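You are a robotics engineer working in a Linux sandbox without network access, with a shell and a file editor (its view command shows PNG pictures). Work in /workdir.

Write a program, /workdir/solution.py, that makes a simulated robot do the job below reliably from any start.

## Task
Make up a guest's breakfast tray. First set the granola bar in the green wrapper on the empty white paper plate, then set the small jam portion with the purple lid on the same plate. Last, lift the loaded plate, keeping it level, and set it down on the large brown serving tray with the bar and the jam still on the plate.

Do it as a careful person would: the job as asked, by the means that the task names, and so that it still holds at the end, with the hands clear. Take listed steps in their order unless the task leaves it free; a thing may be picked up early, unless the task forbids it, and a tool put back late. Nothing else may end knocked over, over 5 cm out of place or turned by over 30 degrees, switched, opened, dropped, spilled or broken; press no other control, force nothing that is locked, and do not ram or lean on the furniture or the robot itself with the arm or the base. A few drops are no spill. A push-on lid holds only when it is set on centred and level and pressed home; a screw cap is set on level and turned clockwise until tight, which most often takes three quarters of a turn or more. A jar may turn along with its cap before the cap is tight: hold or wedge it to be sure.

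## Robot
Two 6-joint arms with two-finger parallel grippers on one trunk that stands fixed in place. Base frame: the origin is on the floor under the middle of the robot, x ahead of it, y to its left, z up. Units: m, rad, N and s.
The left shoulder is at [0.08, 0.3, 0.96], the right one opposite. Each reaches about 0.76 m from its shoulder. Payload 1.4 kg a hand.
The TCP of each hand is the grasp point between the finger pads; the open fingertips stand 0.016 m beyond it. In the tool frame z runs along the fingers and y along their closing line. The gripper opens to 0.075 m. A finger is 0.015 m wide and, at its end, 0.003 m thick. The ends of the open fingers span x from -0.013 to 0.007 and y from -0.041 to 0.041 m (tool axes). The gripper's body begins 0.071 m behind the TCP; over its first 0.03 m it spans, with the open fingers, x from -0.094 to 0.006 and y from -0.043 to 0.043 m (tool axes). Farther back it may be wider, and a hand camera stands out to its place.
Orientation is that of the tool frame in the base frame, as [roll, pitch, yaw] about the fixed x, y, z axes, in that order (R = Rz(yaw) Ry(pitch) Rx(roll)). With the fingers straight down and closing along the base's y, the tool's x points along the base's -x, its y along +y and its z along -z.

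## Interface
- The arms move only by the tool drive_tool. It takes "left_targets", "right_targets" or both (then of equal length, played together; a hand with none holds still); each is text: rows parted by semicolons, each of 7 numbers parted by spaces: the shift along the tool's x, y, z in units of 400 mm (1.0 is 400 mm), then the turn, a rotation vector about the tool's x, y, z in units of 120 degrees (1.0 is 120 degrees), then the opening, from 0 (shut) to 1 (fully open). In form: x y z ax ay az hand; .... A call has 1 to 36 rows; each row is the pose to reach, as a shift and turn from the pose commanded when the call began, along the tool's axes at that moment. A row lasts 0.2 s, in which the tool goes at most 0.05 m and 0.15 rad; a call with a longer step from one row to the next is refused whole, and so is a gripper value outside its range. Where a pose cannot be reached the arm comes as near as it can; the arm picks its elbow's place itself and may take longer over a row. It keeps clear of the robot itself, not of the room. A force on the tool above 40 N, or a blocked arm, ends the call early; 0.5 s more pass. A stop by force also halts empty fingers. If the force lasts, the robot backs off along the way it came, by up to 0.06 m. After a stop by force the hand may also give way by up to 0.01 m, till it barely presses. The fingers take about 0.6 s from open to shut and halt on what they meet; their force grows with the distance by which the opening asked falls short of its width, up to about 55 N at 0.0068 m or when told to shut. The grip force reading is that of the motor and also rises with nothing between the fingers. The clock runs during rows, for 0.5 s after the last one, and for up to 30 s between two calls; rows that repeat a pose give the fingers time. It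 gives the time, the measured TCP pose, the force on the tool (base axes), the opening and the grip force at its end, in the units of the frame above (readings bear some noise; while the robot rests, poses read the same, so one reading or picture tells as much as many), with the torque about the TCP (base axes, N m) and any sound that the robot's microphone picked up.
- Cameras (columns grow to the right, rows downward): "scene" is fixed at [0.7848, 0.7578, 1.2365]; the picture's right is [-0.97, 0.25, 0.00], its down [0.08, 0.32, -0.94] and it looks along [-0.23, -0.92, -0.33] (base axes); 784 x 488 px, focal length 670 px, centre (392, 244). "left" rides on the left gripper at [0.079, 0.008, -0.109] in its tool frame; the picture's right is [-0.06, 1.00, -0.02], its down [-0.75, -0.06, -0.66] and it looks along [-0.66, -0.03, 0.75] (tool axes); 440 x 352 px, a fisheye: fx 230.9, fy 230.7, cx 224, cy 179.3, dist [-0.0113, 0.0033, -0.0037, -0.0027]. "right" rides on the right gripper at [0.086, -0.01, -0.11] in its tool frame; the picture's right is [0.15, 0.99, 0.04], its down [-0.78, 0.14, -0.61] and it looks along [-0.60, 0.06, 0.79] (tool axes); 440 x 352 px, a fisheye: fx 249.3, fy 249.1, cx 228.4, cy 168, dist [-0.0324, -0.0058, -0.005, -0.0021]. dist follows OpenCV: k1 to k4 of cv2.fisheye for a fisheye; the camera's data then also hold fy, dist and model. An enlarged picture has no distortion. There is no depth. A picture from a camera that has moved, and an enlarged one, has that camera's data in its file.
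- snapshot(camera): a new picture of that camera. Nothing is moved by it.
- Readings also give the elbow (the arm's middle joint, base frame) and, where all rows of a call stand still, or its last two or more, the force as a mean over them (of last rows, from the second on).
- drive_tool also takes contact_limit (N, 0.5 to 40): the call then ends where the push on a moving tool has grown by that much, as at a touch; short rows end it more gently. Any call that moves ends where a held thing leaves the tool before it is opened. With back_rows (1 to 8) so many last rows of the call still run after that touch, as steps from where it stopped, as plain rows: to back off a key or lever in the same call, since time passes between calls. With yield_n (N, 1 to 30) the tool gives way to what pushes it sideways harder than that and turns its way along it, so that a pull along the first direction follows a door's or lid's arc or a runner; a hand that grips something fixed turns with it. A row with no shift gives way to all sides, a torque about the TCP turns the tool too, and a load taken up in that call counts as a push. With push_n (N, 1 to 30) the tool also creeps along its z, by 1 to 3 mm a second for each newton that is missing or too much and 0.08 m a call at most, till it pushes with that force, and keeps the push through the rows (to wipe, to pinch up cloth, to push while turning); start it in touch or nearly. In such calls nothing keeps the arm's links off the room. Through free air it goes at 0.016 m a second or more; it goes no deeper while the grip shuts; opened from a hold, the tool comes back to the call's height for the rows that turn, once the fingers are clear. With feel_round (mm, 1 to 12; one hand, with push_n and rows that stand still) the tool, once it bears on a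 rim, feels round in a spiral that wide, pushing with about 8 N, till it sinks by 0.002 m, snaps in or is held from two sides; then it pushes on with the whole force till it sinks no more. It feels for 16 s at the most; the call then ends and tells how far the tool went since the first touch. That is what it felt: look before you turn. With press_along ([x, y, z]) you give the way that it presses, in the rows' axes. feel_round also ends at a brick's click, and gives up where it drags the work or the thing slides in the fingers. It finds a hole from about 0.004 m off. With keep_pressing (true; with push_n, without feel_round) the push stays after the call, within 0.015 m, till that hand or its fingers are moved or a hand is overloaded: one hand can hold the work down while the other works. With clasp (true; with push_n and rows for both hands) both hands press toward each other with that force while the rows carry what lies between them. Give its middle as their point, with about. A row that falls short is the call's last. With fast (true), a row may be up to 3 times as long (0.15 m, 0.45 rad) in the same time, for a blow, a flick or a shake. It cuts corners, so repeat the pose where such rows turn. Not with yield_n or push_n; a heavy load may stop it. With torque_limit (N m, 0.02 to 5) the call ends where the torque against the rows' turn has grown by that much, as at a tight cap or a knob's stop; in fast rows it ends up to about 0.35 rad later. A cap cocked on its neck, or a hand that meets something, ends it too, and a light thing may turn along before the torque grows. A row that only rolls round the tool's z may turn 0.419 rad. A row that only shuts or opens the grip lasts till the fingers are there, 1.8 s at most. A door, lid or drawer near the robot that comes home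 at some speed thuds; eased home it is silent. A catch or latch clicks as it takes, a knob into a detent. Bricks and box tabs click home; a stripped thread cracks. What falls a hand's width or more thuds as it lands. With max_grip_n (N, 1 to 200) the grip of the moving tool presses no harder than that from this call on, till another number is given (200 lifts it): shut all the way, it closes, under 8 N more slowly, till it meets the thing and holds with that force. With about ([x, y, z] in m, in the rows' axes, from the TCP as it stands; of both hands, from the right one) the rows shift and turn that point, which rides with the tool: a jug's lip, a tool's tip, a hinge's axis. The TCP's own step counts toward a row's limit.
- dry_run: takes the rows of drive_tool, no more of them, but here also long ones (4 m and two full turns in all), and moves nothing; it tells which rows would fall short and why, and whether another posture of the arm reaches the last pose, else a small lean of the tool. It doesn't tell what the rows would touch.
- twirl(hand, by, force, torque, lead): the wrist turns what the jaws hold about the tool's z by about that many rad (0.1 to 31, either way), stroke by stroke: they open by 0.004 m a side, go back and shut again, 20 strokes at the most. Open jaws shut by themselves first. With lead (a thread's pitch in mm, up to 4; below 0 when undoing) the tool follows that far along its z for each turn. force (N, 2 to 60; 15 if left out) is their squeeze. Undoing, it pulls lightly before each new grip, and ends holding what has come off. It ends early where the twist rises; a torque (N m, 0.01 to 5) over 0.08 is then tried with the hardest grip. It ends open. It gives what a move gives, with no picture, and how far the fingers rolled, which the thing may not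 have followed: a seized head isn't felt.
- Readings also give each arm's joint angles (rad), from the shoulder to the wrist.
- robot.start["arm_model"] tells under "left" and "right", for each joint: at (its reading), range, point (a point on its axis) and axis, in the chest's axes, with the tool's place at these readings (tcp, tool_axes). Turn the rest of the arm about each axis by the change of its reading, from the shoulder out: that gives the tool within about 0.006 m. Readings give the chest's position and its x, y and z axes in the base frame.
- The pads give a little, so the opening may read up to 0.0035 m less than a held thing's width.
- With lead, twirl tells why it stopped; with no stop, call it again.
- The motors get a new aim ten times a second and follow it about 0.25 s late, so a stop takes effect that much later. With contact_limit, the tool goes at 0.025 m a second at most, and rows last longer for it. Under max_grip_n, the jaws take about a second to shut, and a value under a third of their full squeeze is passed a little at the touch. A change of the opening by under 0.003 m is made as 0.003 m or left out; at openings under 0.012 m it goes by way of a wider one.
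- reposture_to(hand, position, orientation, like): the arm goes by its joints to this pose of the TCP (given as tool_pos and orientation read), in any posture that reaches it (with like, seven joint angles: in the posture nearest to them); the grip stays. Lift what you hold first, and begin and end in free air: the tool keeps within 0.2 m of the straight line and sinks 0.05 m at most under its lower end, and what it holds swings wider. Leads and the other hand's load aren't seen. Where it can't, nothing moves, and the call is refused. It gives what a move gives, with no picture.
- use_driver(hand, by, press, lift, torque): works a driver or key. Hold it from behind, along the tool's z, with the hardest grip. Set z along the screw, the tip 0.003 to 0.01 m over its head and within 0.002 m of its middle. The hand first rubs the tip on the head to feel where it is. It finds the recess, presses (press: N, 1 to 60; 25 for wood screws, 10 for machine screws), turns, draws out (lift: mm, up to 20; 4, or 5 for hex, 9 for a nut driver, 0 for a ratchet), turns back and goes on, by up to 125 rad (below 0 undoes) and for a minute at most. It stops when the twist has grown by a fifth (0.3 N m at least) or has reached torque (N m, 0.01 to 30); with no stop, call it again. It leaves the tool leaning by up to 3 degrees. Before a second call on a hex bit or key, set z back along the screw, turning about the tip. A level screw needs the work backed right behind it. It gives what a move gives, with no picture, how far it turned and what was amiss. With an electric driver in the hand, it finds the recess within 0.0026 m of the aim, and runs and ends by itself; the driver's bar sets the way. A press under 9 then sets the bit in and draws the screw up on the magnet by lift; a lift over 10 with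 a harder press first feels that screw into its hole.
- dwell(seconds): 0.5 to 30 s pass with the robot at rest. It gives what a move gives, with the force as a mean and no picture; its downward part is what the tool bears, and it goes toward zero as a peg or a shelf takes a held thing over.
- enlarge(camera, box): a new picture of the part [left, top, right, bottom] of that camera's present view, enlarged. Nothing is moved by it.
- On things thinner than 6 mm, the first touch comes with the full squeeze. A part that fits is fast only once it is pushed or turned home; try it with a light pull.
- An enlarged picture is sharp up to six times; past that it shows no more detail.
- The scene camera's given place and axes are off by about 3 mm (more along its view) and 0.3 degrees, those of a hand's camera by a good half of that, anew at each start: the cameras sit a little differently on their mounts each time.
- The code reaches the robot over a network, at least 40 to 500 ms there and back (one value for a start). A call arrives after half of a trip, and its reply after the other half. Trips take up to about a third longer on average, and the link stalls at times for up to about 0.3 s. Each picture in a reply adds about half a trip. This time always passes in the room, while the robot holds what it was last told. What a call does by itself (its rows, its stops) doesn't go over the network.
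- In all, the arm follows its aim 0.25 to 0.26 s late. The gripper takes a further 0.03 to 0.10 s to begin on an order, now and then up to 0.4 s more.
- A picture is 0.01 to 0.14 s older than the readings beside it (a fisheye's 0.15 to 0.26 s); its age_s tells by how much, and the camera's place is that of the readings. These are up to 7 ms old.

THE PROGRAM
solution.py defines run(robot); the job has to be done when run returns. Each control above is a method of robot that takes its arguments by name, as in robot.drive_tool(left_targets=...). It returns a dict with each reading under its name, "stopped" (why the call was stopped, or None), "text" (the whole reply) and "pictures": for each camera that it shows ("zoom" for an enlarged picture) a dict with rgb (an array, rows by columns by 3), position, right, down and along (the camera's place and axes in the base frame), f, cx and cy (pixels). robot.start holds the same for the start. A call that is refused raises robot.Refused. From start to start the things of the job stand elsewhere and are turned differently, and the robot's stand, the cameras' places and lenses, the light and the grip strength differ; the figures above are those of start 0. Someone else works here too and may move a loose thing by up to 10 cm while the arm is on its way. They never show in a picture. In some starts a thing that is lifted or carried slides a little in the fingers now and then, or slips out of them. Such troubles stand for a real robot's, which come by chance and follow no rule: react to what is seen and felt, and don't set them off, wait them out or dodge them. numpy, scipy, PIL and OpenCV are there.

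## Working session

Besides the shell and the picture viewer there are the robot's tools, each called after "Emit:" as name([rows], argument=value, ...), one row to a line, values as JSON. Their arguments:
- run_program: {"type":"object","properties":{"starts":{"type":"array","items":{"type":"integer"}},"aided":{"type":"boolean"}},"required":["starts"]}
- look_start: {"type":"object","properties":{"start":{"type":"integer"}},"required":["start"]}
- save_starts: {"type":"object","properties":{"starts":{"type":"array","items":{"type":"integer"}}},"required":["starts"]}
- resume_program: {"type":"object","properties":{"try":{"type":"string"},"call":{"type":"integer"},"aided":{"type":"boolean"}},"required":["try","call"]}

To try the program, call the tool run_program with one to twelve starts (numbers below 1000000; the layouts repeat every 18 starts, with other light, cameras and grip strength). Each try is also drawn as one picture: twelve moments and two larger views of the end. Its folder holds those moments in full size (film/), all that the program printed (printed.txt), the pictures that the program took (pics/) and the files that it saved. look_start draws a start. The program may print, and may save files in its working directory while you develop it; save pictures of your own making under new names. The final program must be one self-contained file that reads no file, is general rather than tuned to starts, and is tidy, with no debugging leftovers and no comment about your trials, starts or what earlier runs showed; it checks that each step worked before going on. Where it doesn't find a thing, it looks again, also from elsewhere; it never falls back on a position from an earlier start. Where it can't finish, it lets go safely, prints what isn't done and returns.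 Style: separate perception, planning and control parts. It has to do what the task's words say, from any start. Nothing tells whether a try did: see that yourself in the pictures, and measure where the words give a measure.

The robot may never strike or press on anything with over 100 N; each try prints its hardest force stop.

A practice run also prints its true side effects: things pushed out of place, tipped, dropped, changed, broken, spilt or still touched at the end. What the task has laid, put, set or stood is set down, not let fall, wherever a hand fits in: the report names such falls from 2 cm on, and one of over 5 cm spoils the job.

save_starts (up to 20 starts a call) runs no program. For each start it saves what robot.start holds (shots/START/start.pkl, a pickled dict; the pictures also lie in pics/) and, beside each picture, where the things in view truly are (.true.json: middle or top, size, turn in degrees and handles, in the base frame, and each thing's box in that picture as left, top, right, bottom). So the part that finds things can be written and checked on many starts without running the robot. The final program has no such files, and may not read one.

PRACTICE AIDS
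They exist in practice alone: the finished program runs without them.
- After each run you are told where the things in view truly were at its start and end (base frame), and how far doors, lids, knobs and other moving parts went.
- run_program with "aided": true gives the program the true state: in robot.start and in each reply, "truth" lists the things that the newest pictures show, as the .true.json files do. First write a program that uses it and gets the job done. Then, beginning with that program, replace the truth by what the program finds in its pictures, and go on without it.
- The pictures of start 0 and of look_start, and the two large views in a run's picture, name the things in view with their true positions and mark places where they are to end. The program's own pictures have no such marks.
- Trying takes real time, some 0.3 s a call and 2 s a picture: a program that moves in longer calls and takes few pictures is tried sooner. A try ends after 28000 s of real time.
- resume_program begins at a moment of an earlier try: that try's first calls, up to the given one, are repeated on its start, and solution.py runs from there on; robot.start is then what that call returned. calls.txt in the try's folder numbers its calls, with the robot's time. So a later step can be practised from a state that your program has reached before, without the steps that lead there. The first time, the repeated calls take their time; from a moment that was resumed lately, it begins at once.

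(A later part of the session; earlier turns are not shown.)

```bash
cd /workdir/dev && cat src/e_control.py src/f_task.py
```

```text
# ======================================================================================
# Control
# ======================================================================================

BRISK, STEADY, GENTLE = 0.03, 0.018, 0.008    # mean metres a row
FOOD_GRIP, PLATE_GRIP = 5.0, 7.0              # newtons; a hard pinch would flick a plate that slides
STRETCH = 0.05                                # of the plate's way, between two checks of the pinch
LEAST_SAG, MOST_SAG = 0.012, 0.03             # how far under its command the joints' friction may leave a hand


class Arm:
    """Moves one arm. Poses given to it and by it are true ones, as far as its camera has told."""

    def __init__(self, robot, side, world):
        self.robot, self.side = robot, side
        self.kinematics = Kinematics(robot.start, side)
        self.eye = Eye(side, [3 * DEG, 3 * DEG, 0.015])
        self.take(robot.start)
        self.command, self.opening, self.sag = self.reading, FULL_OPENING, LEAST_SAG
        self.joints_at_last_look = self.joints
        self.seen = set()       # what its camera has shown since a hand last touched anything
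        camera = self.reading.inverse()(robot.start["pictures"][side]["position"])
        self.plan = Planner(world, self.kinematics, self.eye, camera)

    def take(self, reply):
        axes = Rotation.from_euler("xyz", reply[f"{self.side}_orientation"]).as_matrix()
        self.reading = Pose(np.array(reply[f"{self.side}_tool_pos"]), axes)
        self.joints = np.array(reply[f"{self.side}_joint angles"])[Kinematics.JOINTS]
        self.width, self.squeeze = reply[f"{self.side}_gripper_width"], reply[f"{self.side}_finger_force"]

    def holds(self, least_width):
        return self.opening == 0 and self.width > least_width and self.squeeze > 1.5

    @property
    def pose(self):
        return self.eye.truly(self.reading)

    def within_reach(self, pose):
        """The pose, drawn in toward the shoulder as far as needed."""
        inward = heading(bearing(self.kinematics.base - pose(self.kinematics.wrist)))
        pulls = np.arange(0, 0.15, 0.0005)[:, None] * inward
        slack = self.kinematics.slack(pose.p + pulls, pose.R)
        return pose.shifted(pulls[np.argmax(np.minimum(slack, LEAST_SLACK))])

    def drive(self, command, speed=BRISK, opening=None, rest=0, **options):
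        """Ease the commanded pose along a straight line. Tells whether the robot ran it to its end."""
        self.opening = self.opening if opening is None else opening
        line = np.linspace(0, 1, 21)
        path = [self.within_reach(self.command.toward(command, part)) for part in line]
        effort = np.cumsum([0] + [1e-6 + a.distance(b) for a, b in zip(path, path[1:])])
        count = min(int(np.ceil(effort[-1] / speed)), 36 - rest)
        clock = np.minimum(np.arange(1, count + rest + 1) / count, 1)
        rows = []
        for part in np.interp(clock ** 2 * (3 - 2 * clock) * effort[-1], effort, line):
            aim = self.within_reach(self.command.toward(command, part))
            step = self.command.inverse() @ aim
            numbers = [*step.p / 0.4, *rotvec(step.R) / (120 * DEG), np.clip(self.opening / FULL_OPENING, 0, 1)]
            rows.append(" ".join(f"{n:.6f}" for n in numbers))
        reply = self.robot.drive_tool(**{f"{self.side}_targets": "; ".join(rows)}, **options)
        self.take(reply)
        trace(self.side[0], "t", reply["t"], "true", self.pose.p, "lag", ((self.reading.p - aim.p) * 1e3).round(1), "F", np.array(reply[f"{self.side}_force"]), "elb", self.joints[2], round(float(self.kinematics.solve(aim.p, aim.R)[0][2]), 2), "w", self.width, reply[f"{self.side}_finger_force"], *[f"{k}: {v}" for k, v in reply.items() if v and not k.startswith(("left_", "right_", "chest", "t", "pictures", "stops so", "left joints", "right joints", "stopped in"))])  #DBG
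        self.command = self.reading if reply["stopped"] or "out of reach" in reply["text"] else aim
        return not reply["stopped"]

    def move(self, pose, speed=BRISK, opening=None):
        return self.drive(self.eye.as_read(pose), speed, opening)

    def travel(self, pose, opening):
        """Go to a pose in free air; by the joints, if the straight way ends short or in an odd posture."""
        goal = self.eye.as_read(pose)
        posture = self.kinematics.solve(goal.p, goal.R)[0]
        self.drive(goal, BRISK, opening)
        if np.abs(self.joints - posture).max() > 0.3:
            self.take(self.robot.reposture_to(hand=self.side, position=goal.p.tolist(),
                                              orientation=Rotation.from_matrix(goal.R).as_euler("xyz").tolist(),
                                              like=np.insert(posture, 2, 0).tolist()))
            self.command = goal
            trace("REPOSTURE")  #DBG

    def rise(self, height):
        """Go straight up, if the hand is lower than this."""
        if self.pose.p[2] < height - 0.015:
            self.drive(self.command.shifted((height - self.pose.p[2]) * UP), STEADY)

    def settle(self, pose, tolerance=0.003, rounds=2):
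        """Make up for the distance by which the soft joints rest off their command."""
        goal = self.eye.as_read(pose)
        for _ in range(rounds):
            miss, twist = goal.p - self.reading.p, rotvec(goal.R @ self.reading.R.T)
            if np.linalg.norm(miss) < tolerance or np.linalg.norm(self.command.p - goal.p) > 0.02:
                break
            self.drive(Pose(self.command.p + 0.85 * miss, turn(0.85 * twist) @ self.command.R), GENTLE)

    def carry(self, pose, speed=STEADY):
        """Take a load to a pose, aiming high by as much as the hand may sink. Tells whether nothing stopped it."""
        for _ in range(3):
            done = self.move(pose.shifted(self.sag * UP), speed)
            low = pose.p[2] - self.pose.p[2]
            if not done or low < 0.002:
                break
            self.sag, speed = min(self.sag + low, MOST_SAG), GENTLE
        return done

    def carry_pinched(self, pose):
        """Take up a pose's height and tilt, then go there by short stretches for as long as the pinch stays firm.

        Tells whether it did so all the way.
        """
        swing, firm = rotvec(self.pose.R @ pose.R.T)[2], self.squeeze
        start = Pose(np.array([*self.pose.p[:2], pose.p[2]]), turn(swing * UP) @ pose.R)
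        for part in np.linspace(0, 1, 2 + int(start.distance(pose) / STRETCH)):
            done = self.carry(start.toward(pose, part), STEADY if part else GENTLE)
            watch(self.robot, f"part {part:.2f}")  #DBG
            if not done or self.squeeze < 0.65 * firm:
                return False
        return True

    def grip(self, opening, force=None):
        """Move the fingers and wait for them."""
        self.drive(self.command, opening=opening, rest=1, **({"max_grip_n": force} if force else {}))
        self.sag = LEAST_SAG

    def firm_up(self):
        """Tighten a slack pinch by steps. The light limit is then set again, as under it the fingers shut slowly."""
        if self.squeeze < PLATE_GRIP:
            for more in (0.9, 3, 0):
                self.drive(self.command, rest=1, max_grip_n=PLATE_GRIP + more)

    def touch_down(self, pose, press=-0.002):
        """Lower the hand onto a surface expected at this pose, till it no longer follows its command.

        It then rests there, with the command `press` metres deeper than a bare touch needs.
        Gives how much higher than expected the surface was.
        """
        goal = self.eye.as_read(pose)
        lag, step, free = 0.007, max(self.command.p[2] - goal.p[2] - 0.003, 0.004), True
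        while self.command.p[2] > goal.p[2] - 0.035:
            before = self.reading.p[2]
            sideways = np.clip(0.5 * (goal.p - self.reading.p), -0.003, 0.003) * [free, free, 0]
            finished = self.drive(self.command.shifted(sideways - step * UP), GENTLE)
            behind = self.reading.p[2] - self.command.p[2]
            free = before - self.reading.p[2] > 0.0012 and behind < 0.012
            lag = behind if free else lag
            if not finished or behind > max(lag + 0.006, 0.007):
                break
            step = 0.004
        level = self.reading.p[2]
        trace("touched", (self.reading.p - goal.p) * 1e3)  #DBG
        for _ in range(4):
            excess = level - lag - press - self.command.p[2]
            if excess < 0.001 or self.reading.p[2] > level + 0.001:
                break
            self.drive(self.command.shifted(min(excess, 0.005) * UP), GENTLE)
        return level - goal.p[2]


# ======================================================================================
# The job
# ======================================================================================

ATTEMPTS = 16           # at handling a thing, in the whole job
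LOOKS = 7               # on one approach
IN_THE_WAY = 0.012      # a hand that touches this much too high has come down on something else
PINCHED_RIM = 0.0012    # the least opening that the fingers read with the plate between them
PINCH_SINK = 0.005


class Unfinished(Exception):
    """A step of the job cannot be done."""


class Job:
    def __init__(self, robot):
        self.robot = robot
        self.world = world = World(robot.start["chest position"][2])
        self.arms = [Arm(robot, side, world) for side in ("left", "right")]
        self.scene = Eye("scene", [0.3 * DEG, 0.3 * DEG, 0.04])
        self.steps = [(world.bar, world.plate), (world.jam, world.plate), (world.plate, world.tray)]
        self.steps_done = 0
        self.last_arm = self.tray_in_scene = None

    def carry_out(self):
        """Work on the first step that is not seen to hold, till all of them are."""
        self.survey()
        attempts = 0
        while self.steps_done < len(self.steps):
            thing, dish = self.steps[self.steps_done]
            arm = self.locate(thing, dish)
            built_upon = any(self.world.lies_on(*step) for step in self.steps[self.steps_done + 1:])
            if self.world.lies_on(thing, dish, wholly=not built_upon):
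                self.steps_done += 1
                continue
            attempts += 1
            if attempts > ATTEMPTS:
                raise Unfinished(f"the {thing.name} does not get onto the {dish.name}")
            trace("==", thing.name, arm.side)  #DBG
            if thing is self.world.plate:
                self.serve(arm)
            else:
                self.load(arm, thing)
            self.steps_done, self.last_arm = 0, arm
            for arm in self.arms:
                arm.seen.clear()

    def give_up(self):
        """Set down whatever is held, and take the hands away."""
        for arm in self.arms:
            with suppress(self.robot.Refused):
                if arm.holds(PINCHED_RIM):
                    arm.touch_down(arm.pose.shifted(-0.015 * UP))
                    self.draw_out(arm)
                self.stand_back(arm)

    # ---- looking ----

    def look_from_scene(self, wanted, ignored=()):
        view = View(self.robot.snapshot(camera="scene")["pictures"]["scene"])
        return self.world.read(view, self.scene, np.array([*WORK_MIDDLE, self.world.counter]), wanted, ignored)

    def survey(self):
        """A first look from the scene camera. The size of the dishes in it tells how high the counter is."""
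        world = self.world
        for thing in self.look_from_scene([world.plate, world.tray]):
            thing.state[Z] -= self.scene.error[2]
        world.counter -= self.scene.error[2]
        self.scene.error[2] = 0

    def watch_tray(self, follow):
        """Note where the scene camera sees the tray; if asked, follow a move made since that note."""
        world, tray = self.world, self.world.tray
        believed = tray.state.copy()
        now = tray.state if self.look_from_scene([tray], [world.plate, *world.food]) else None
        if not follow:
            self.tray_in_scene = now
        elif now is not None and self.tray_in_scene is not None:
            moved = now - self.tray_in_scene
            trace("tray moved", moved)  #DBG
            if span(moved) > 0.03:
                believed[[X, Y, YAW]] += moved[[X, Y, YAW]]
                self.tray_in_scene = now
        tray.state = believed

    def hand_view(self, arm, grasp=None):
        """A picture from a hand's camera, with the gripper and what it holds marked as being in the way."""
        view = View(self.robot.snapshot(camera=arm.side)["pictures"][arm.side])
        for part in (*finger_points(FINGER, arm.width), PALM):
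            view.hide(arm.reading(part))
        if grasp:
            view.hide((arm.reading @ grasp.held)(grasp.corners * [1.1, 1, 1]))
        return view

    def look(self, arm, wanted, ignored=(), grasp=None):
        """Update the world from a hand's camera. Gives the things seen."""
        arm.eye.age(np.abs(arm.joints - arm.joints_at_last_look).max())
        arm.joints_at_last_look = arm.joints
        return self.world.read(self.hand_view(arm, grasp), arm.eye, arm.reading.p, wanted, ignored)

    def stand_back(self, arm, yaw=0.0):
        """Take an empty hand up to its lookout."""
        lookout = arm.plan.lookout(yaw)
        if arm.pose.distance(lookout) > 0.04:
            arm.rise(self.world.counter + 0.1)
            arm.travel(lookout, RIM_OPENING)

    def find(self, arm, things):
        """Look out for things with one hand, from several places if need be. Tells whether all were seen."""
        for swing in np.array([0, 20, -20, 45, -45]) * DEG:
            missing = things - arm.seen
            if not missing:
                break
            for other in set(self.arms) - {arm}:
                self.stand_back(other)
            places = [thing.place for thing in missing if thing.state is not None] or [np.array([*WORK_MIDDLE, 0])]
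            self.stand_back(arm, np.clip(arm.plan.outward(np.mean(places, axis=0)) + swing, -55 * DEG, 55 * DEG))
            beneath = {dish for thing, dish in self.steps if self.world.lies_on(thing, dish)}
            arm.seen |= self.look(arm, missing | beneath)
        return things <= arm.seen

    def locate(self, thing, dish):
        """Find a thing and the dish that it is to go on. Gives the arm to take it there."""
        pair = {thing, dish}

        def stretch(arm):
            return max((span(t.place - arm.kinematics.base) for t in pair if t.state is not None), default=0)

        checking = self.world.lies_on(thing, dish)
        for arm in sorted(self.arms, key=lambda arm: 0 if checking and arm is self.last_arm else stretch(arm)):
            if self.find(arm, pair):
                nearest = min(self.arms, key=stretch)
                return nearest if not self.world.lies_on(thing, dish) and self.find(nearest, pair) else arm
        unseen = [t.name for t in (thing, dish) if not all(t in arm.seen for arm in self.arms)]
        raise Unfinished("cannot find the " + " or the ".join(unseen))

    # ---- the food ----

    def load(self, arm, food):
        """Set a piece of food on the plate; or, where it lies too far off or askew for that, make it lie handier."""
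        grasp = self.close_in(arm, food)
        if grasp is None:
            return
        if grasp.opening == 0:
            self.draw_nearer(arm, food, grasp)
        elif self.pick_up(arm, grasp):
            trace("== put", food.name)  #DBG
            self.set_down(arm, food, grasp)

    def close_in(self, arm, food):
        """Bring the fingers just over a piece of food, under the hand's camera. Gives the grasp, or None."""
        grasp, distance, doubted = arm.plan.approach(food), 1, None
        for _ in range(LOOKS):
            if grasp is None or distance > 2:
                break
            aim = grasp.pose
            stand_off = aim.shifted((0.02 + 0.04 * distance) * UP - 0.045 * distance * aim.R[:, 2] * [1, 1, 0])
            arm.rise(stand_off.p[2] - 0.01)
            arm.move(stand_off, opening=grasp.opening)
            if food not in self.look(arm, [food]):
                distance += 1
                continue
            grasp = arm.plan.approach(food, grasp)
            if grasp is None or span(grasp.pose.p - aim.p) > 0.02 or grasp.pose.distance(aim) > 0.06:
                continue
            hover = grasp.pose.shifted(0.024 * UP)
            arm.move(hover, STEADY, grasp.opening)
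            arm.settle(hover, 0.004)
            seen_twice = doubted is not None and span(food.place - doubted) < 0.01
            if seen_twice or Reader(self.hand_view(arm), arm.eye, arm.reading.p, self.world.counter).still_there(food):
                return grasp
            doubted = food.place.copy()
        return None

    def draw_nearer(self, arm, food, grasp):
        """Slide a piece of food along with the fingertips hooked over it."""
        way = arm.plan.drag(food, grasp)
        arm.touch_down(grasp.pose, press=0.006)
        closeup(self.robot, arm.pose.p, "press")  #DBG
        arm.drive(arm.command.shifted(way), GENTLE)
        arm.drive(arm.command.shifted(0.03 * UP - 0.012 * unit(way)), GENTLE)
        closeup(self.robot, arm.pose.p, "drawn")  #DBG

    def pick_up(self, arm, grasp):
        """Feel down to what the food lies on, grip it lightly and lift it. Tells whether it is held."""
        higher = arm.touch_down(grasp.pose)
        if higher > IN_THE_WAY:
            return False
        closeup(self.robot, arm.pose.p, "down")  #DBG
        arm.eye.error[2] -= higher
        arm.grip(0, FOOD_GRIP)
        width = grasp.size[1]
        gripped = abs(arm.width - width) < 0.012
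        if gripped and arm.carry(arm.plan.carried(grasp.pose, grasp), GENTLE) and arm.holds(width / 2):
            closeup(self.robot, arm.pose.p, "held")  #DBG
            return True
        arm.grip(grasp.opening)
        return False

    def set_down(self, arm, food, grasp):
        """Set held food on the plate or, if the hold will not do for that, aside; and let go.

        Where it touches too high, the other piece is taken to lie under it, and another spot is tried.
        """
        will_do = grasp.firm or self.world.lies_on(food, self.world.plate)
        for tries_left in (2, 1, 0):
            goal = self.carry_to_plate(arm, food, grasp) if will_do else None
            if self.lower(arm, grasp, goal or arm.plan.set_aside(food, grasp)) < IN_THE_WAY or not tries_left:
                break
            for hidden in self.world.load_of(self.world.plate):
                hidden.state[:2] = (arm.pose @ grasp.held).p[:2]
            arm.carry(arm.plan.carried(arm.pose, grasp), GENTLE)
        if arm.holds(grasp.size[1] / 2):
            closeup(self.robot, arm.pose.p, "set")  #DBG
            arm.grip(arm.width + RELEASE)
        food.state[:2] = (arm.pose @ grasp.held).p[:2]
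        food.state[YAW] += rotvec(arm.pose.R @ grasp.pose.R.T)[2]

    def carry_to_plate(self, arm, food, grasp):
        """Carry held food low to the plate and look where that is now. Gives the pose to set it down, or None."""
        goal = arm.plan.set_down(food, grasp)
        for _ in range(3):
            aim = goal
            if aim is None or not arm.carry(arm.plan.short_of(aim, grasp)):
                break
            self.look(arm, [self.world.plate], [food], grasp)
            goal = arm.plan.set_down(food, grasp, aim)
            if goal and span(goal.p - aim.p) < 0.03:
                break
        return goal

    def lower(self, arm, grasp, goal):
        """Lower held food till it touches, unless it has slipped out. Gives how much too high it came to rest."""
        if arm.holds(grasp.size[1] / 2) and arm.carry(arm.plan.carried(goal, grasp)):
            arm.move(goal.shifted(0.02 * UP), GENTLE)
            arm.settle(goal.shifted(0.02 * UP), 0.004)
        return arm.touch_down(goal) if arm.holds(grasp.size[1] / 2) else 0

    # ---- the plate ----

    def serve(self, arm):
        """Take the loaded plate by its rim and set it on the tray."""
        self.watch_tray(follow=False)
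        grip = self.face_plate(arm)
        if grip:
            self.pinch_rim(arm, *grip)
            if arm.holds(PINCHED_RIM):
                trace("== put plate")  #DBG
                self.put_plate(arm, arm.pose.inverse() @ self.world.plate.pose)
            self.draw_out(arm)

    def face_plate(self, arm):
        """Bring the open fingers down before the plate's rim. Gives the pose for the grip and the way in, or None."""
        world = self.world
        grip, close, doubted = arm.plan.rim_grip(), False, False
        for _ in range(LOOKS):
            if grip is None:
                break
            aim, inward = grip
            stand_off = aim.shifted(0.02 * UP - 0.04 * inward if close else 0.08 * UP - 0.06 * inward)
            arm.rise(stand_off.p[2])
            arm.move(stand_off, STEADY if close else BRISK, RIM_OPENING)
            if world.plate in self.look(arm, [world.plate], ignored=world.food):
                grip = arm.plan.rim_grip(aim.R)
                steady = grip is not None and span(grip[0].p - aim.p) < 0.015
                if steady and close:
                    return grip
                close, doubted = steady, doubted and steady
            elif not close:
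                break
            elif doubted:       # it has just been seen again from higher up, and had not moved
                return grip
            else:
                close, doubted = False, True
        return None

    def pinch_rim(self, arm, pose, inward):
        """Slide the fingers over the rim and shut them by small steps.

        The hand sinks as they shut, but the lower finger meets the rim first: the upper one would tip the plate.
        """
        arm.move(pose.shifted(0.002 * UP - 0.028 * inward), GENTLE)
        arm.settle(pose.shifted(0.001 * UP - 0.026 * inward), 0.002)
        arm.drive(arm.command.shifted(pose.p - arm.pose.p - 0.003 * UP), GENTLE)
        trace("miss", (arm.pose.p - pose.p) * 1e3)  #DBG
        closeup(self.robot, arm.pose.p + 0.04 * inward, "in")  #DBG
        for opening in (0.018, 0.011, 0.007, 0.0035):
            too_high = arm.pose.p[2] - (pose.p[2] - PINCH_SINK)
            arm.drive(arm.command.shifted(-0.6 * too_high * UP), GENTLE, opening, max_grip_n=PLATE_GRIP)
        arm.grip(0, PLATE_GRIP)
        arm.firm_up()
        closeup(self.robot, arm.pose.p + 0.04 * inward, "shut")  #DBG

    def put_plate(self, arm, held):
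        """Lift the pinched plate, carry it level and low to the tray, and set it down there.

        `held` is its pose in tool axes.
        """
        source, goal, arrived = arm.pose, None, False
        for _ in range(LOOKS):
            self.watch_tray(follow=True)
            aim, goal = goal, arm.plan.landing(held, goal) or source
            if arrived and span(goal.p - aim.p) < 0.02:
                closeup(self.robot, (arm.pose @ held).p, "over", 0.25)  #DBG
                arm.move(goal.shifted(0.016 * UP), GENTLE)
                break
            arrived = arm.carry_pinched(goal.shifted((CARRY_HEIGHT - TRAY_FLOOR) * UP))
            arm.firm_up()
            if not arm.holds(PINCHED_RIM):
                break
            held = self.world.read_held_plate(self.hand_view(arm), arm.reading, held)
            trace("held", held.p, held.R[:, 2])  #DBG
        if arm.holds(PINCHED_RIM):
            arm.touch_down(goal)
        self.world.carry_plate(arm.pose(held.p))
        closeup(self.robot, arm.pose.p, "landed")  #DBG

    def draw_out(self, arm):
        """Open the fingers, raise the wrist over any rim behind them, and draw them back."""
        tip, along = arm.command(0.016 * UP), arm.command.R[:, 2]
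        arm.grip(arm.width + 0.0185)
        arm.drive(arm.command.dipped(10 * DEG, tip).shifted(0.004 * UP), GENTLE)
        arm.drive(arm.command.shifted(-0.04 * along), GENTLE)
        closeup(self.robot, arm.pose.p, "out")  #DBG


def run(robot):
    job = Job(robot)
    try:
        job.carry_out()
        print("Done: the plate stands on the tray with the granola bar and the jam on it.")
    except (Unfinished, robot.Refused) as trouble:
        job.give_up()
        print(f"Stopped: {trouble}.")
        for thing, dish in job.steps[job.steps_done:]:
            print(f"Not done, or not seen to be: the {thing.name} on the {dish.name}.")
```

```bash
cd /workdir/dev && cat src/c_world.py
```

```text
@dataclass(eq=False)
class Thing:
    """A thing of the job. Dishes are told by their edge's polarity, food by its colour."""
    name: str
    shape: np.ndarray
    size: np.ndarray
    polarity: int = 0
    colour: str = ""
    scale_doubt: float = 0.005
    state: np.ndarray = None

    @property
    def place(self):
        """The middle of its foot."""
        return self.state[:3]

    @property
    def pose(self):
        return Pose(self.place, turn([*self.state[TILT_X:], 0]) @ turn(self.state[YAW] * UP))


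class Eye:
    """A camera, with an estimate of how it is tilted (about x and y) and raised against its readings."""

    def __init__(self, name, doubt):
        self.name, self.error, self.doubt = name, np.zeros(3), np.diag(np.square(doubt))

    def truly(self, pose):
        return Pose(pose.p + self.error[2] * UP, turn(self.error * [1, 1, 0]) @ pose.R)

    def as_read(self, pose):
        return Pose(pose.p - self.error[2] * UP, turn(self.error * [-1, -1, 0]) @ pose.R)

    def age(self, joint_travel):
        """The error drifts as the arm changes its posture."""
        self.doubt = self.doubt + np.diag(np.square([0.9 * DEG, 0.9 * DEG, 0.005])) * min(0.1 + joint_travel, 2)


@dataclass
class Sighting:
    """A thing in one picture: its expected state, the doubt about that, and what the picture says."""
    thing: Thing
    expected: np.ndarray
    doubt: np.ndarray
    state: np.ndarray
    match: object = None


class Reader:
    """Finds things in one view, together with the error of the camera that took it."""

    def __init__(self, view, eye, pivot, counter):
        self.view, self.eye, self.pivot = view, eye, pivot
        self.root = np.linalg.cholesky(eye.doubt)
        self.error, self.doubt, self.misfit, self.found = eye.error, eye.doubt, 0.0, []
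        self.white = self.counter_colour(counter)

    def counter_colour(self, height):
        """The colour that the white counter has in this picture."""
        grid = WORK_MIDDLE + WORK_HALF * np.array(list(product(np.linspace(-0.4, 1, 20), np.linspace(-1, 1, 60))))
        pixels = self.pixels(np.c_[grid, np.full(len(grid), height)], self.error)
        pixels = pixels[self.view.shows(pixels)]
        colours = self.view.rgb[self.view.index(pixels)] if len(pixels) > 20 else self.view.rgb.reshape(-1, 3)
        light = colours.min(axis=1)
        return np.median(colours[light >= np.median(light)], axis=0) + 1

    def pixels(self, points, error):
        raised = error[..., None, 2:] * UP
        return self.view.project((points - self.pivot - raised) @ turn(error * [1, 1, 0]) + self.pivot)

    def outline(self, sighting, error):
        return self.pixels(placed(sighting.thing.shape, sighting.state), error)

    def on_level(self, pixels, height):
        """Where the rays through these pixels meet a level plane."""
        tilt = turn(self.error * [1, 1, 0])
        origin = self.pivot + tilt @ (self.view.camera.p - self.pivot) + self.error[2] * UP
        rays = self.view.rays(pixels) @ tilt.T
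        return origin + rays * (height - origin[2]) / np.minimum(rays[..., 2:], -1e-3)

    def adjust(self, sightings, error):
        """Fit the sightings' states and the camera's error. Gives that error, its doubt and the misfit."""
        free = [s.doubt > 0 for s in sightings]

        def residuals(z):
            error, parts = self.eye.error + self.root @ z[:3], [z]
            for s, mask, part in zip(sightings, free, np.split(z[3:], np.cumsum(np.sum(free, axis=1)))):
                s.state = s.expected.copy()
                s.state[mask] += s.doubt[mask] * part
                off = s.match.errors(self.outline(s, error))
                parts.append(off / s.match.NOISE / (1 + (2 * off / s.match.NOISE) ** 2) ** 0.25)
            return np.concatenate(parts)

        guess = [np.linalg.solve(self.root, error - self.eye.error)]
        guess += [(s.state - s.expected)[mask] / s.doubt[mask] for s, mask in zip(sightings, free)]
        fit = least_squares(residuals, np.concatenate(guess), method="lm", xtol=1e-5, ftol=1e-5)
        residuals(fit.x)
        doubt = self.root @ np.linalg.inv(fit.jac.T @ fit.jac)[:3, :3] @ self.root.T
        return self.eye.error + self.root @ fit.x[:3], doubt, fit.cost

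    def find_dish(self, thing, plan):
        """Go through the steps of a search till a dish's edge is found clearly, else take the best find.

        The farther a find lies from where the dish was, the clearer it has to be.
        """
        finds = []
        for expected, doubt, tries in plan:
            sighting, misfit, shown, traced = self.trace_dish(thing, expected, doubt, tries)
            moved = 0.11 if thing.state is None else span(sighting.state - thing.state)
            merit = traced - max(0.22, 0.35 * shown) - np.interp(moved, [0.02, 0.11, 0.16], [0, 0.08, 0.3])
            trace(thing.name, "shown", shown, "traced", traced, "merit", merit, sighting.state[:2])  #DBG
            if merit > 0:
                finds.append((merit, sighting, misfit))
                if traced > CLEAR * shown:
                    break
        return self.accept_best(finds)

    def trace_dish(self, thing, expected, doubt, tries):
        """Fit a dish's edge around its expected state.

        Gives the sighting, its misfit, and the shares of that edge that could show and that do.
        """
        view, spread = self.view, np.diag(doubt)[doubt > 0]

        def unpack(z):
            return expected + z[..., 3:] @ spread, self.error + z[..., :3] @ np.linalg.cholesky(self.doubt).T

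        def score(z, blur):
            state, error = unpack(z)
            ring = silhouette(self.pixels(placed(thing.shape, state), error))
            spokes = ring - ring.mean(axis=1, keepdims=True)
            inner, outer, radii = ring - 0.15 * spokes, ring + 0.15 * spokes, span(spokes)
            inside, outside = whiteness[view.index(inner)], whiteness[view.index(outer)]
            shade = inside if thing.polarity > 0 else (1 - inside) * outside
            right_shade = np.where(view.shows(inner), 0.4 + 0.6 * shade, 1).mean(axis=1)
            not_edge_on = np.interp(radii.min(axis=1) / radii.max(axis=1), [0.05, 0.2], [0, 1])
            return ring_score(view, ring, thing.polarity, blur) * right_shade * not_edge_on * in_work_area(state)

        whiteness = np.interp((view.rgb / self.white).min(axis=2), [0.4, 0.9], [0, 1])
        state, error = unpack(best_guess(score, 3 + len(spread), tries))
        sighting = Sighting(thing, expected, doubt, state)
        for reach in (3, 2):
            sighting.match = EdgeMatch(view, silhouette(self.outline(sighting, error)), thing.polarity, reach)
            error, _, misfit = self.adjust([sighting], error)
        ring = silhouette(self.outline(sighting, error))
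        traced = ring_score(view, ring, thing.polarity, 0) - UNSEEN * (1 - view.shows(ring).mean())
        return sighting, misfit, view.shows_edges(ring).mean(), traced

    def still_there(self, food):
        """Whether a patch of its colour covers about the outline that a piece of food should have."""
        outline = self.pixels(placed(food.shape, food.state), self.error)
        offs = [patch.mean_error(outline) for patch in colour_patches(self.view, food.colour, self.white)]
        trace("still there?", np.array(offs))  #DBG
        return min(offs, default=np.inf) < 10

    def find_food(self, thing, resting):
        """Look for a colour patch of the thing's size and shape; resting(thing, place) is how it would lie there.

        A partly hidden patch fits many poses; the more of it is hidden, the more the last known one is favoured.
        """
        finds = []
        for patch in colour_patches(self.view, thing.colour, self.white):
            top = resting(thing, self.pivot)[0][Z] + 0.8 * thing.size[2]
            place = self.on_level(patch.middle, top)
            if not in_work_area(place):
                continue
            footprint = self.on_level(patch.outline, top)[:, :2].astype(np.float32)
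            _, (one, other), angle = cv2.minAreaRect(footprint)
            if not 0.5 < max(one, other) / thing.size[0] < 4:
                continue
            guesses = [(place, yaw * DEG, 1, 0) for yaw in (angle, angle + 90)]
            if thing.state is not None and not patch.used.all():
                guesses.append((thing.place, thing.state[YAW], 0.1, 5 * (1 - patch.used.mean())))
            for spot, yaw, freedom, favour in guesses:
                state, doubt = resting(thing, spot)
                state[YAW] = yaw
                doubt[[X, Y, YAW]] *= freedom
                sighting = Sighting(thing, state, doubt, state, patch)
                error, _, misfit = self.adjust([sighting], self.error)
                off = patch.mean_error(self.outline(sighting, error))
                trace(thing.name, place, "misfit", misfit, "off", off, np.ptp(patch.outline, axis=0))  #DBG
                if misfit < 15 and off < 0.5 + 0.02 * np.ptp(patch.outline, axis=0).max():
                    finds.append((favour - misfit, sighting, misfit))
        return self.accept_best(finds)

    def accept_best(self, finds):
        """Of several finds of one thing (merit, sighting, misfit), add the best that agrees with the others."""
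        return any(self.accept(sighting, misfit) for _, sighting, misfit in sorted(finds, key=lambda f: -f[0]))

    def accept(self, sighting, misfit_alone):
        """Add a sighting, if it agrees with the others on where the counter is."""
        error, doubt, misfit = self.adjust([*self.found, sighting], self.error)
        trace(sighting.thing.name, "accept?", misfit - self.misfit - misfit_alone, "alone", misfit_alone)  #DBG
        if misfit > self.misfit + misfit_alone + 15:
            return False
        self.found.append(sighting)
        self.error, self.doubt, self.misfit = error, doubt, misfit
        return True

    def commit(self):
        """Fit all that was found at once, and keep the result. Gives the things seen."""
        if self.found:
            self.eye.error, self.eye.doubt, _ = self.adjust(self.found, self.error)
        for s in self.found:
            s.thing.state = s.state
            if any(other.thing.polarity for other in self.found):
                s.thing.scale_doubt = min(s.thing.scale_doubt, 0.025)
        return {s.thing for s in self.found}


WORK_MIDDLE, WORK_HALF = np.array([0.62, 0.0]), np.array([0.28, 0.68])


def in_work_area(place):
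    return (np.abs(place[..., :2] - WORK_MIDDLE) < WORK_HALF).all(axis=-1)


class World:
    """What is known of the counter and the four things on it."""

    def __init__(self, shoulder_height):
        self.plate = Thing("plate", plate_shape(), np.array([2 * PLATE_RADIUS] * 2 + [PLATE_HEIGHT]), polarity=1)
        self.tray = Thing("tray", tray_shape(), TRAY_SIZE, polarity=-1, scale_doubt=0.01)
        self.bar = Thing("granola bar", bar_shape(), BAR_SIZE, colour="green", scale_doubt=0.02)
        self.jam = Thing("jam portion", jam_shape(), JAM_SIZE, colour="purple", scale_doubt=0.06)
        self.food = [self.bar, self.jam]
        self.counter = shoulder_height - 0.1

    def ground(self, points, dishes=None):
        """The height of what lies under these points: counter, tray or plate."""
        height = np.full(points.shape[:-1], self.counter)
        for dish in (self.tray, self.plate) if dishes is None else dishes:
            if dish.state is None:
                continue
            inset = self.inset(dish, points)
            wall, floor = (PLATE_RADIUS - PLATE_WELL, PLATE_FLOOR) if dish is self.plate else (TRAY_WALL, TRAY_FLOOR)
            top = dish.place[2] + np.interp(inset, [0, wall], [dish.size[2], floor])
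            height = np.where(inset >= 0, np.maximum(top, height), height)
        return height

    def inset(self, thing, points):
        """How far inside a thing's edge these points lie, seen from above."""
        local = (points - thing.place) @ turn(thing.state[YAW] * UP)
        if thing is self.plate:
            return PLATE_RADIUS - span(local)
        beyond = np.abs(local[..., :2]) - thing.state[SCALE] * thing.size[:2] / 2
        return -span(np.maximum(beyond, 0)) - np.minimum(beyond.max(axis=-1), 0)

    def lies_on(self, thing, dish, wholly=False):
        """Whether a thing is known to lie on a dish. Food may jut over the rim, unless `wholly` is asked."""
        if thing.state is None or dish.state is None:
            return False
        if wholly or thing is self.plate:
            return self.inset(dish, placed(thing.shape, thing.state)).min() > -0.003
        return self.inset(dish, thing.place) > 0.014

    def resting(self, food, place):
        """The state of a piece of food that lies at this place, and the doubt about it."""
        height = float(self.ground(place))
        scale = 1.0 if food.state is None or food is self.bar else food.state[SCALE]
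        on_dish = height > self.counter
        lift, tilt = (0.003, 3 * DEG) if on_dish else (0.001, 0)
        return (np.array([*place[:2], height, 0, scale, 0, 0]),
                np.array([0.1, 0.1, lift, 1, food.scale_doubt, tilt, tilt]))

    def load_of(self, dish):
        return [food for food in self.food if self.lies_on(food, dish)]

    def carry_plate(self, place):
        """Take it that the plate has come to this place, with its load."""
        by = place - self.plate.place
        for thing in (*self.load_of(self.plate), self.plate):
            thing.state[:3] += by

    def search_plan(self, dish, thorough):
        """Where to look for a dish, nearest first: expected state, doubt and number of samples."""
        turns, lift, tilt = dish is self.tray, 0, 0
        if dish.state is not None:
            last = np.array([*dish.place[:2], self.counter, dish.state[YAW], 1, 0, 0])
            if dish is self.plate and self.lies_on(dish, self.tray):
                last[Z], lift, tilt = self.counter + TRAY_FLOOR, 0.002, DEG
            elif dish is self.plate and self.tray.state is not None and self.inset(self.tray, dish.place) > -0.094:
                last[Z], lift, tilt = self.counter + TRAY_FLOOR, 0.008, 5 * DEG
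            yield last, np.array([0.015, 0.015, lift, 0.05 * turns, dish.scale_doubt, tilt, tilt]), 3000
            if thorough:
                yield last, np.array([0.07, 0.07, lift, 0.3 * turns, dish.scale_doubt, tilt, tilt]), 25000
        if thorough:
            anywhere = np.array([*WORK_MIDDLE, self.counter, 0, 1, 0, 0])
            doubt = np.array([*0.6 * WORK_HALF, 0, 1.5 * turns, dish.scale_doubt, 0, 0])
            yield anywhere, doubt, 40000

    def read(self, view, eye, pivot, wanted, ignored=()):
        """Update the things that this view shows; those wanted are sought everywhere. Gives those seen."""
        reader = Reader(view, eye, pivot, self.counter)
        riders = {food: food.place - self.plate.place for food in self.load_of(self.plate)}
        for dish in [self.plate] + [self.tray] * (self.tray in wanted):
            if dish not in ignored and reader.find_dish(dish, self.search_plan(dish, dish in wanted)):
                dish.state = reader.found[-1].state
        for food in self.food:
            if food in riders:
                food.state[:3] = self.plate.place + riders[food]
            if food not in ignored:
                reader.find_food(food, self.resting)
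        seen = reader.commit()
        record(self, reader, wanted, ignored, None)  #DBG
        return seen

    def read_held_plate(self, view, hand, held):
        """The plate's pose in tool axes: `held`, unless it is clearly seen to have swivelled or slid in the pinch."""
        closing = hand.R[:, 1] * np.sign(hand.R[2, 1])
        tilt = np.arccos(closing[2]) * unit(np.cross(UP, closing))
        pinch = replace(self.plate, state=np.array([*hand.p, 0, 1, *tilt[:2]]))
        in_pinch = pinch.pose.inverse() @ hand @ held
        pinch.shape = in_pinch(self.plate.shape)
        reader = Reader(view, Eye("hand", [0.2 * DEG, 0.2 * DEG, 0.001]), hand.p, self.counter)
        doubt = np.array([0.004, 0.004, 0.003, 9 * DEG, 0, 2 * DEG, 2 * DEG])
        sighting, _, shown, traced = reader.trace_dish(pinch, pinch.state, doubt, 8000)
        pinch.state = sighting.state
        reader.found = [sighting]; trace("held shown", shown, "traced", traced); record(self, reader, [], [], (hand.p, hand.R, held.p, held.R))  #DBG
        return hand.inverse() @ pinch.pose @ in_pinch if traced > max(CLEAR * shown, 0.36) else held
```

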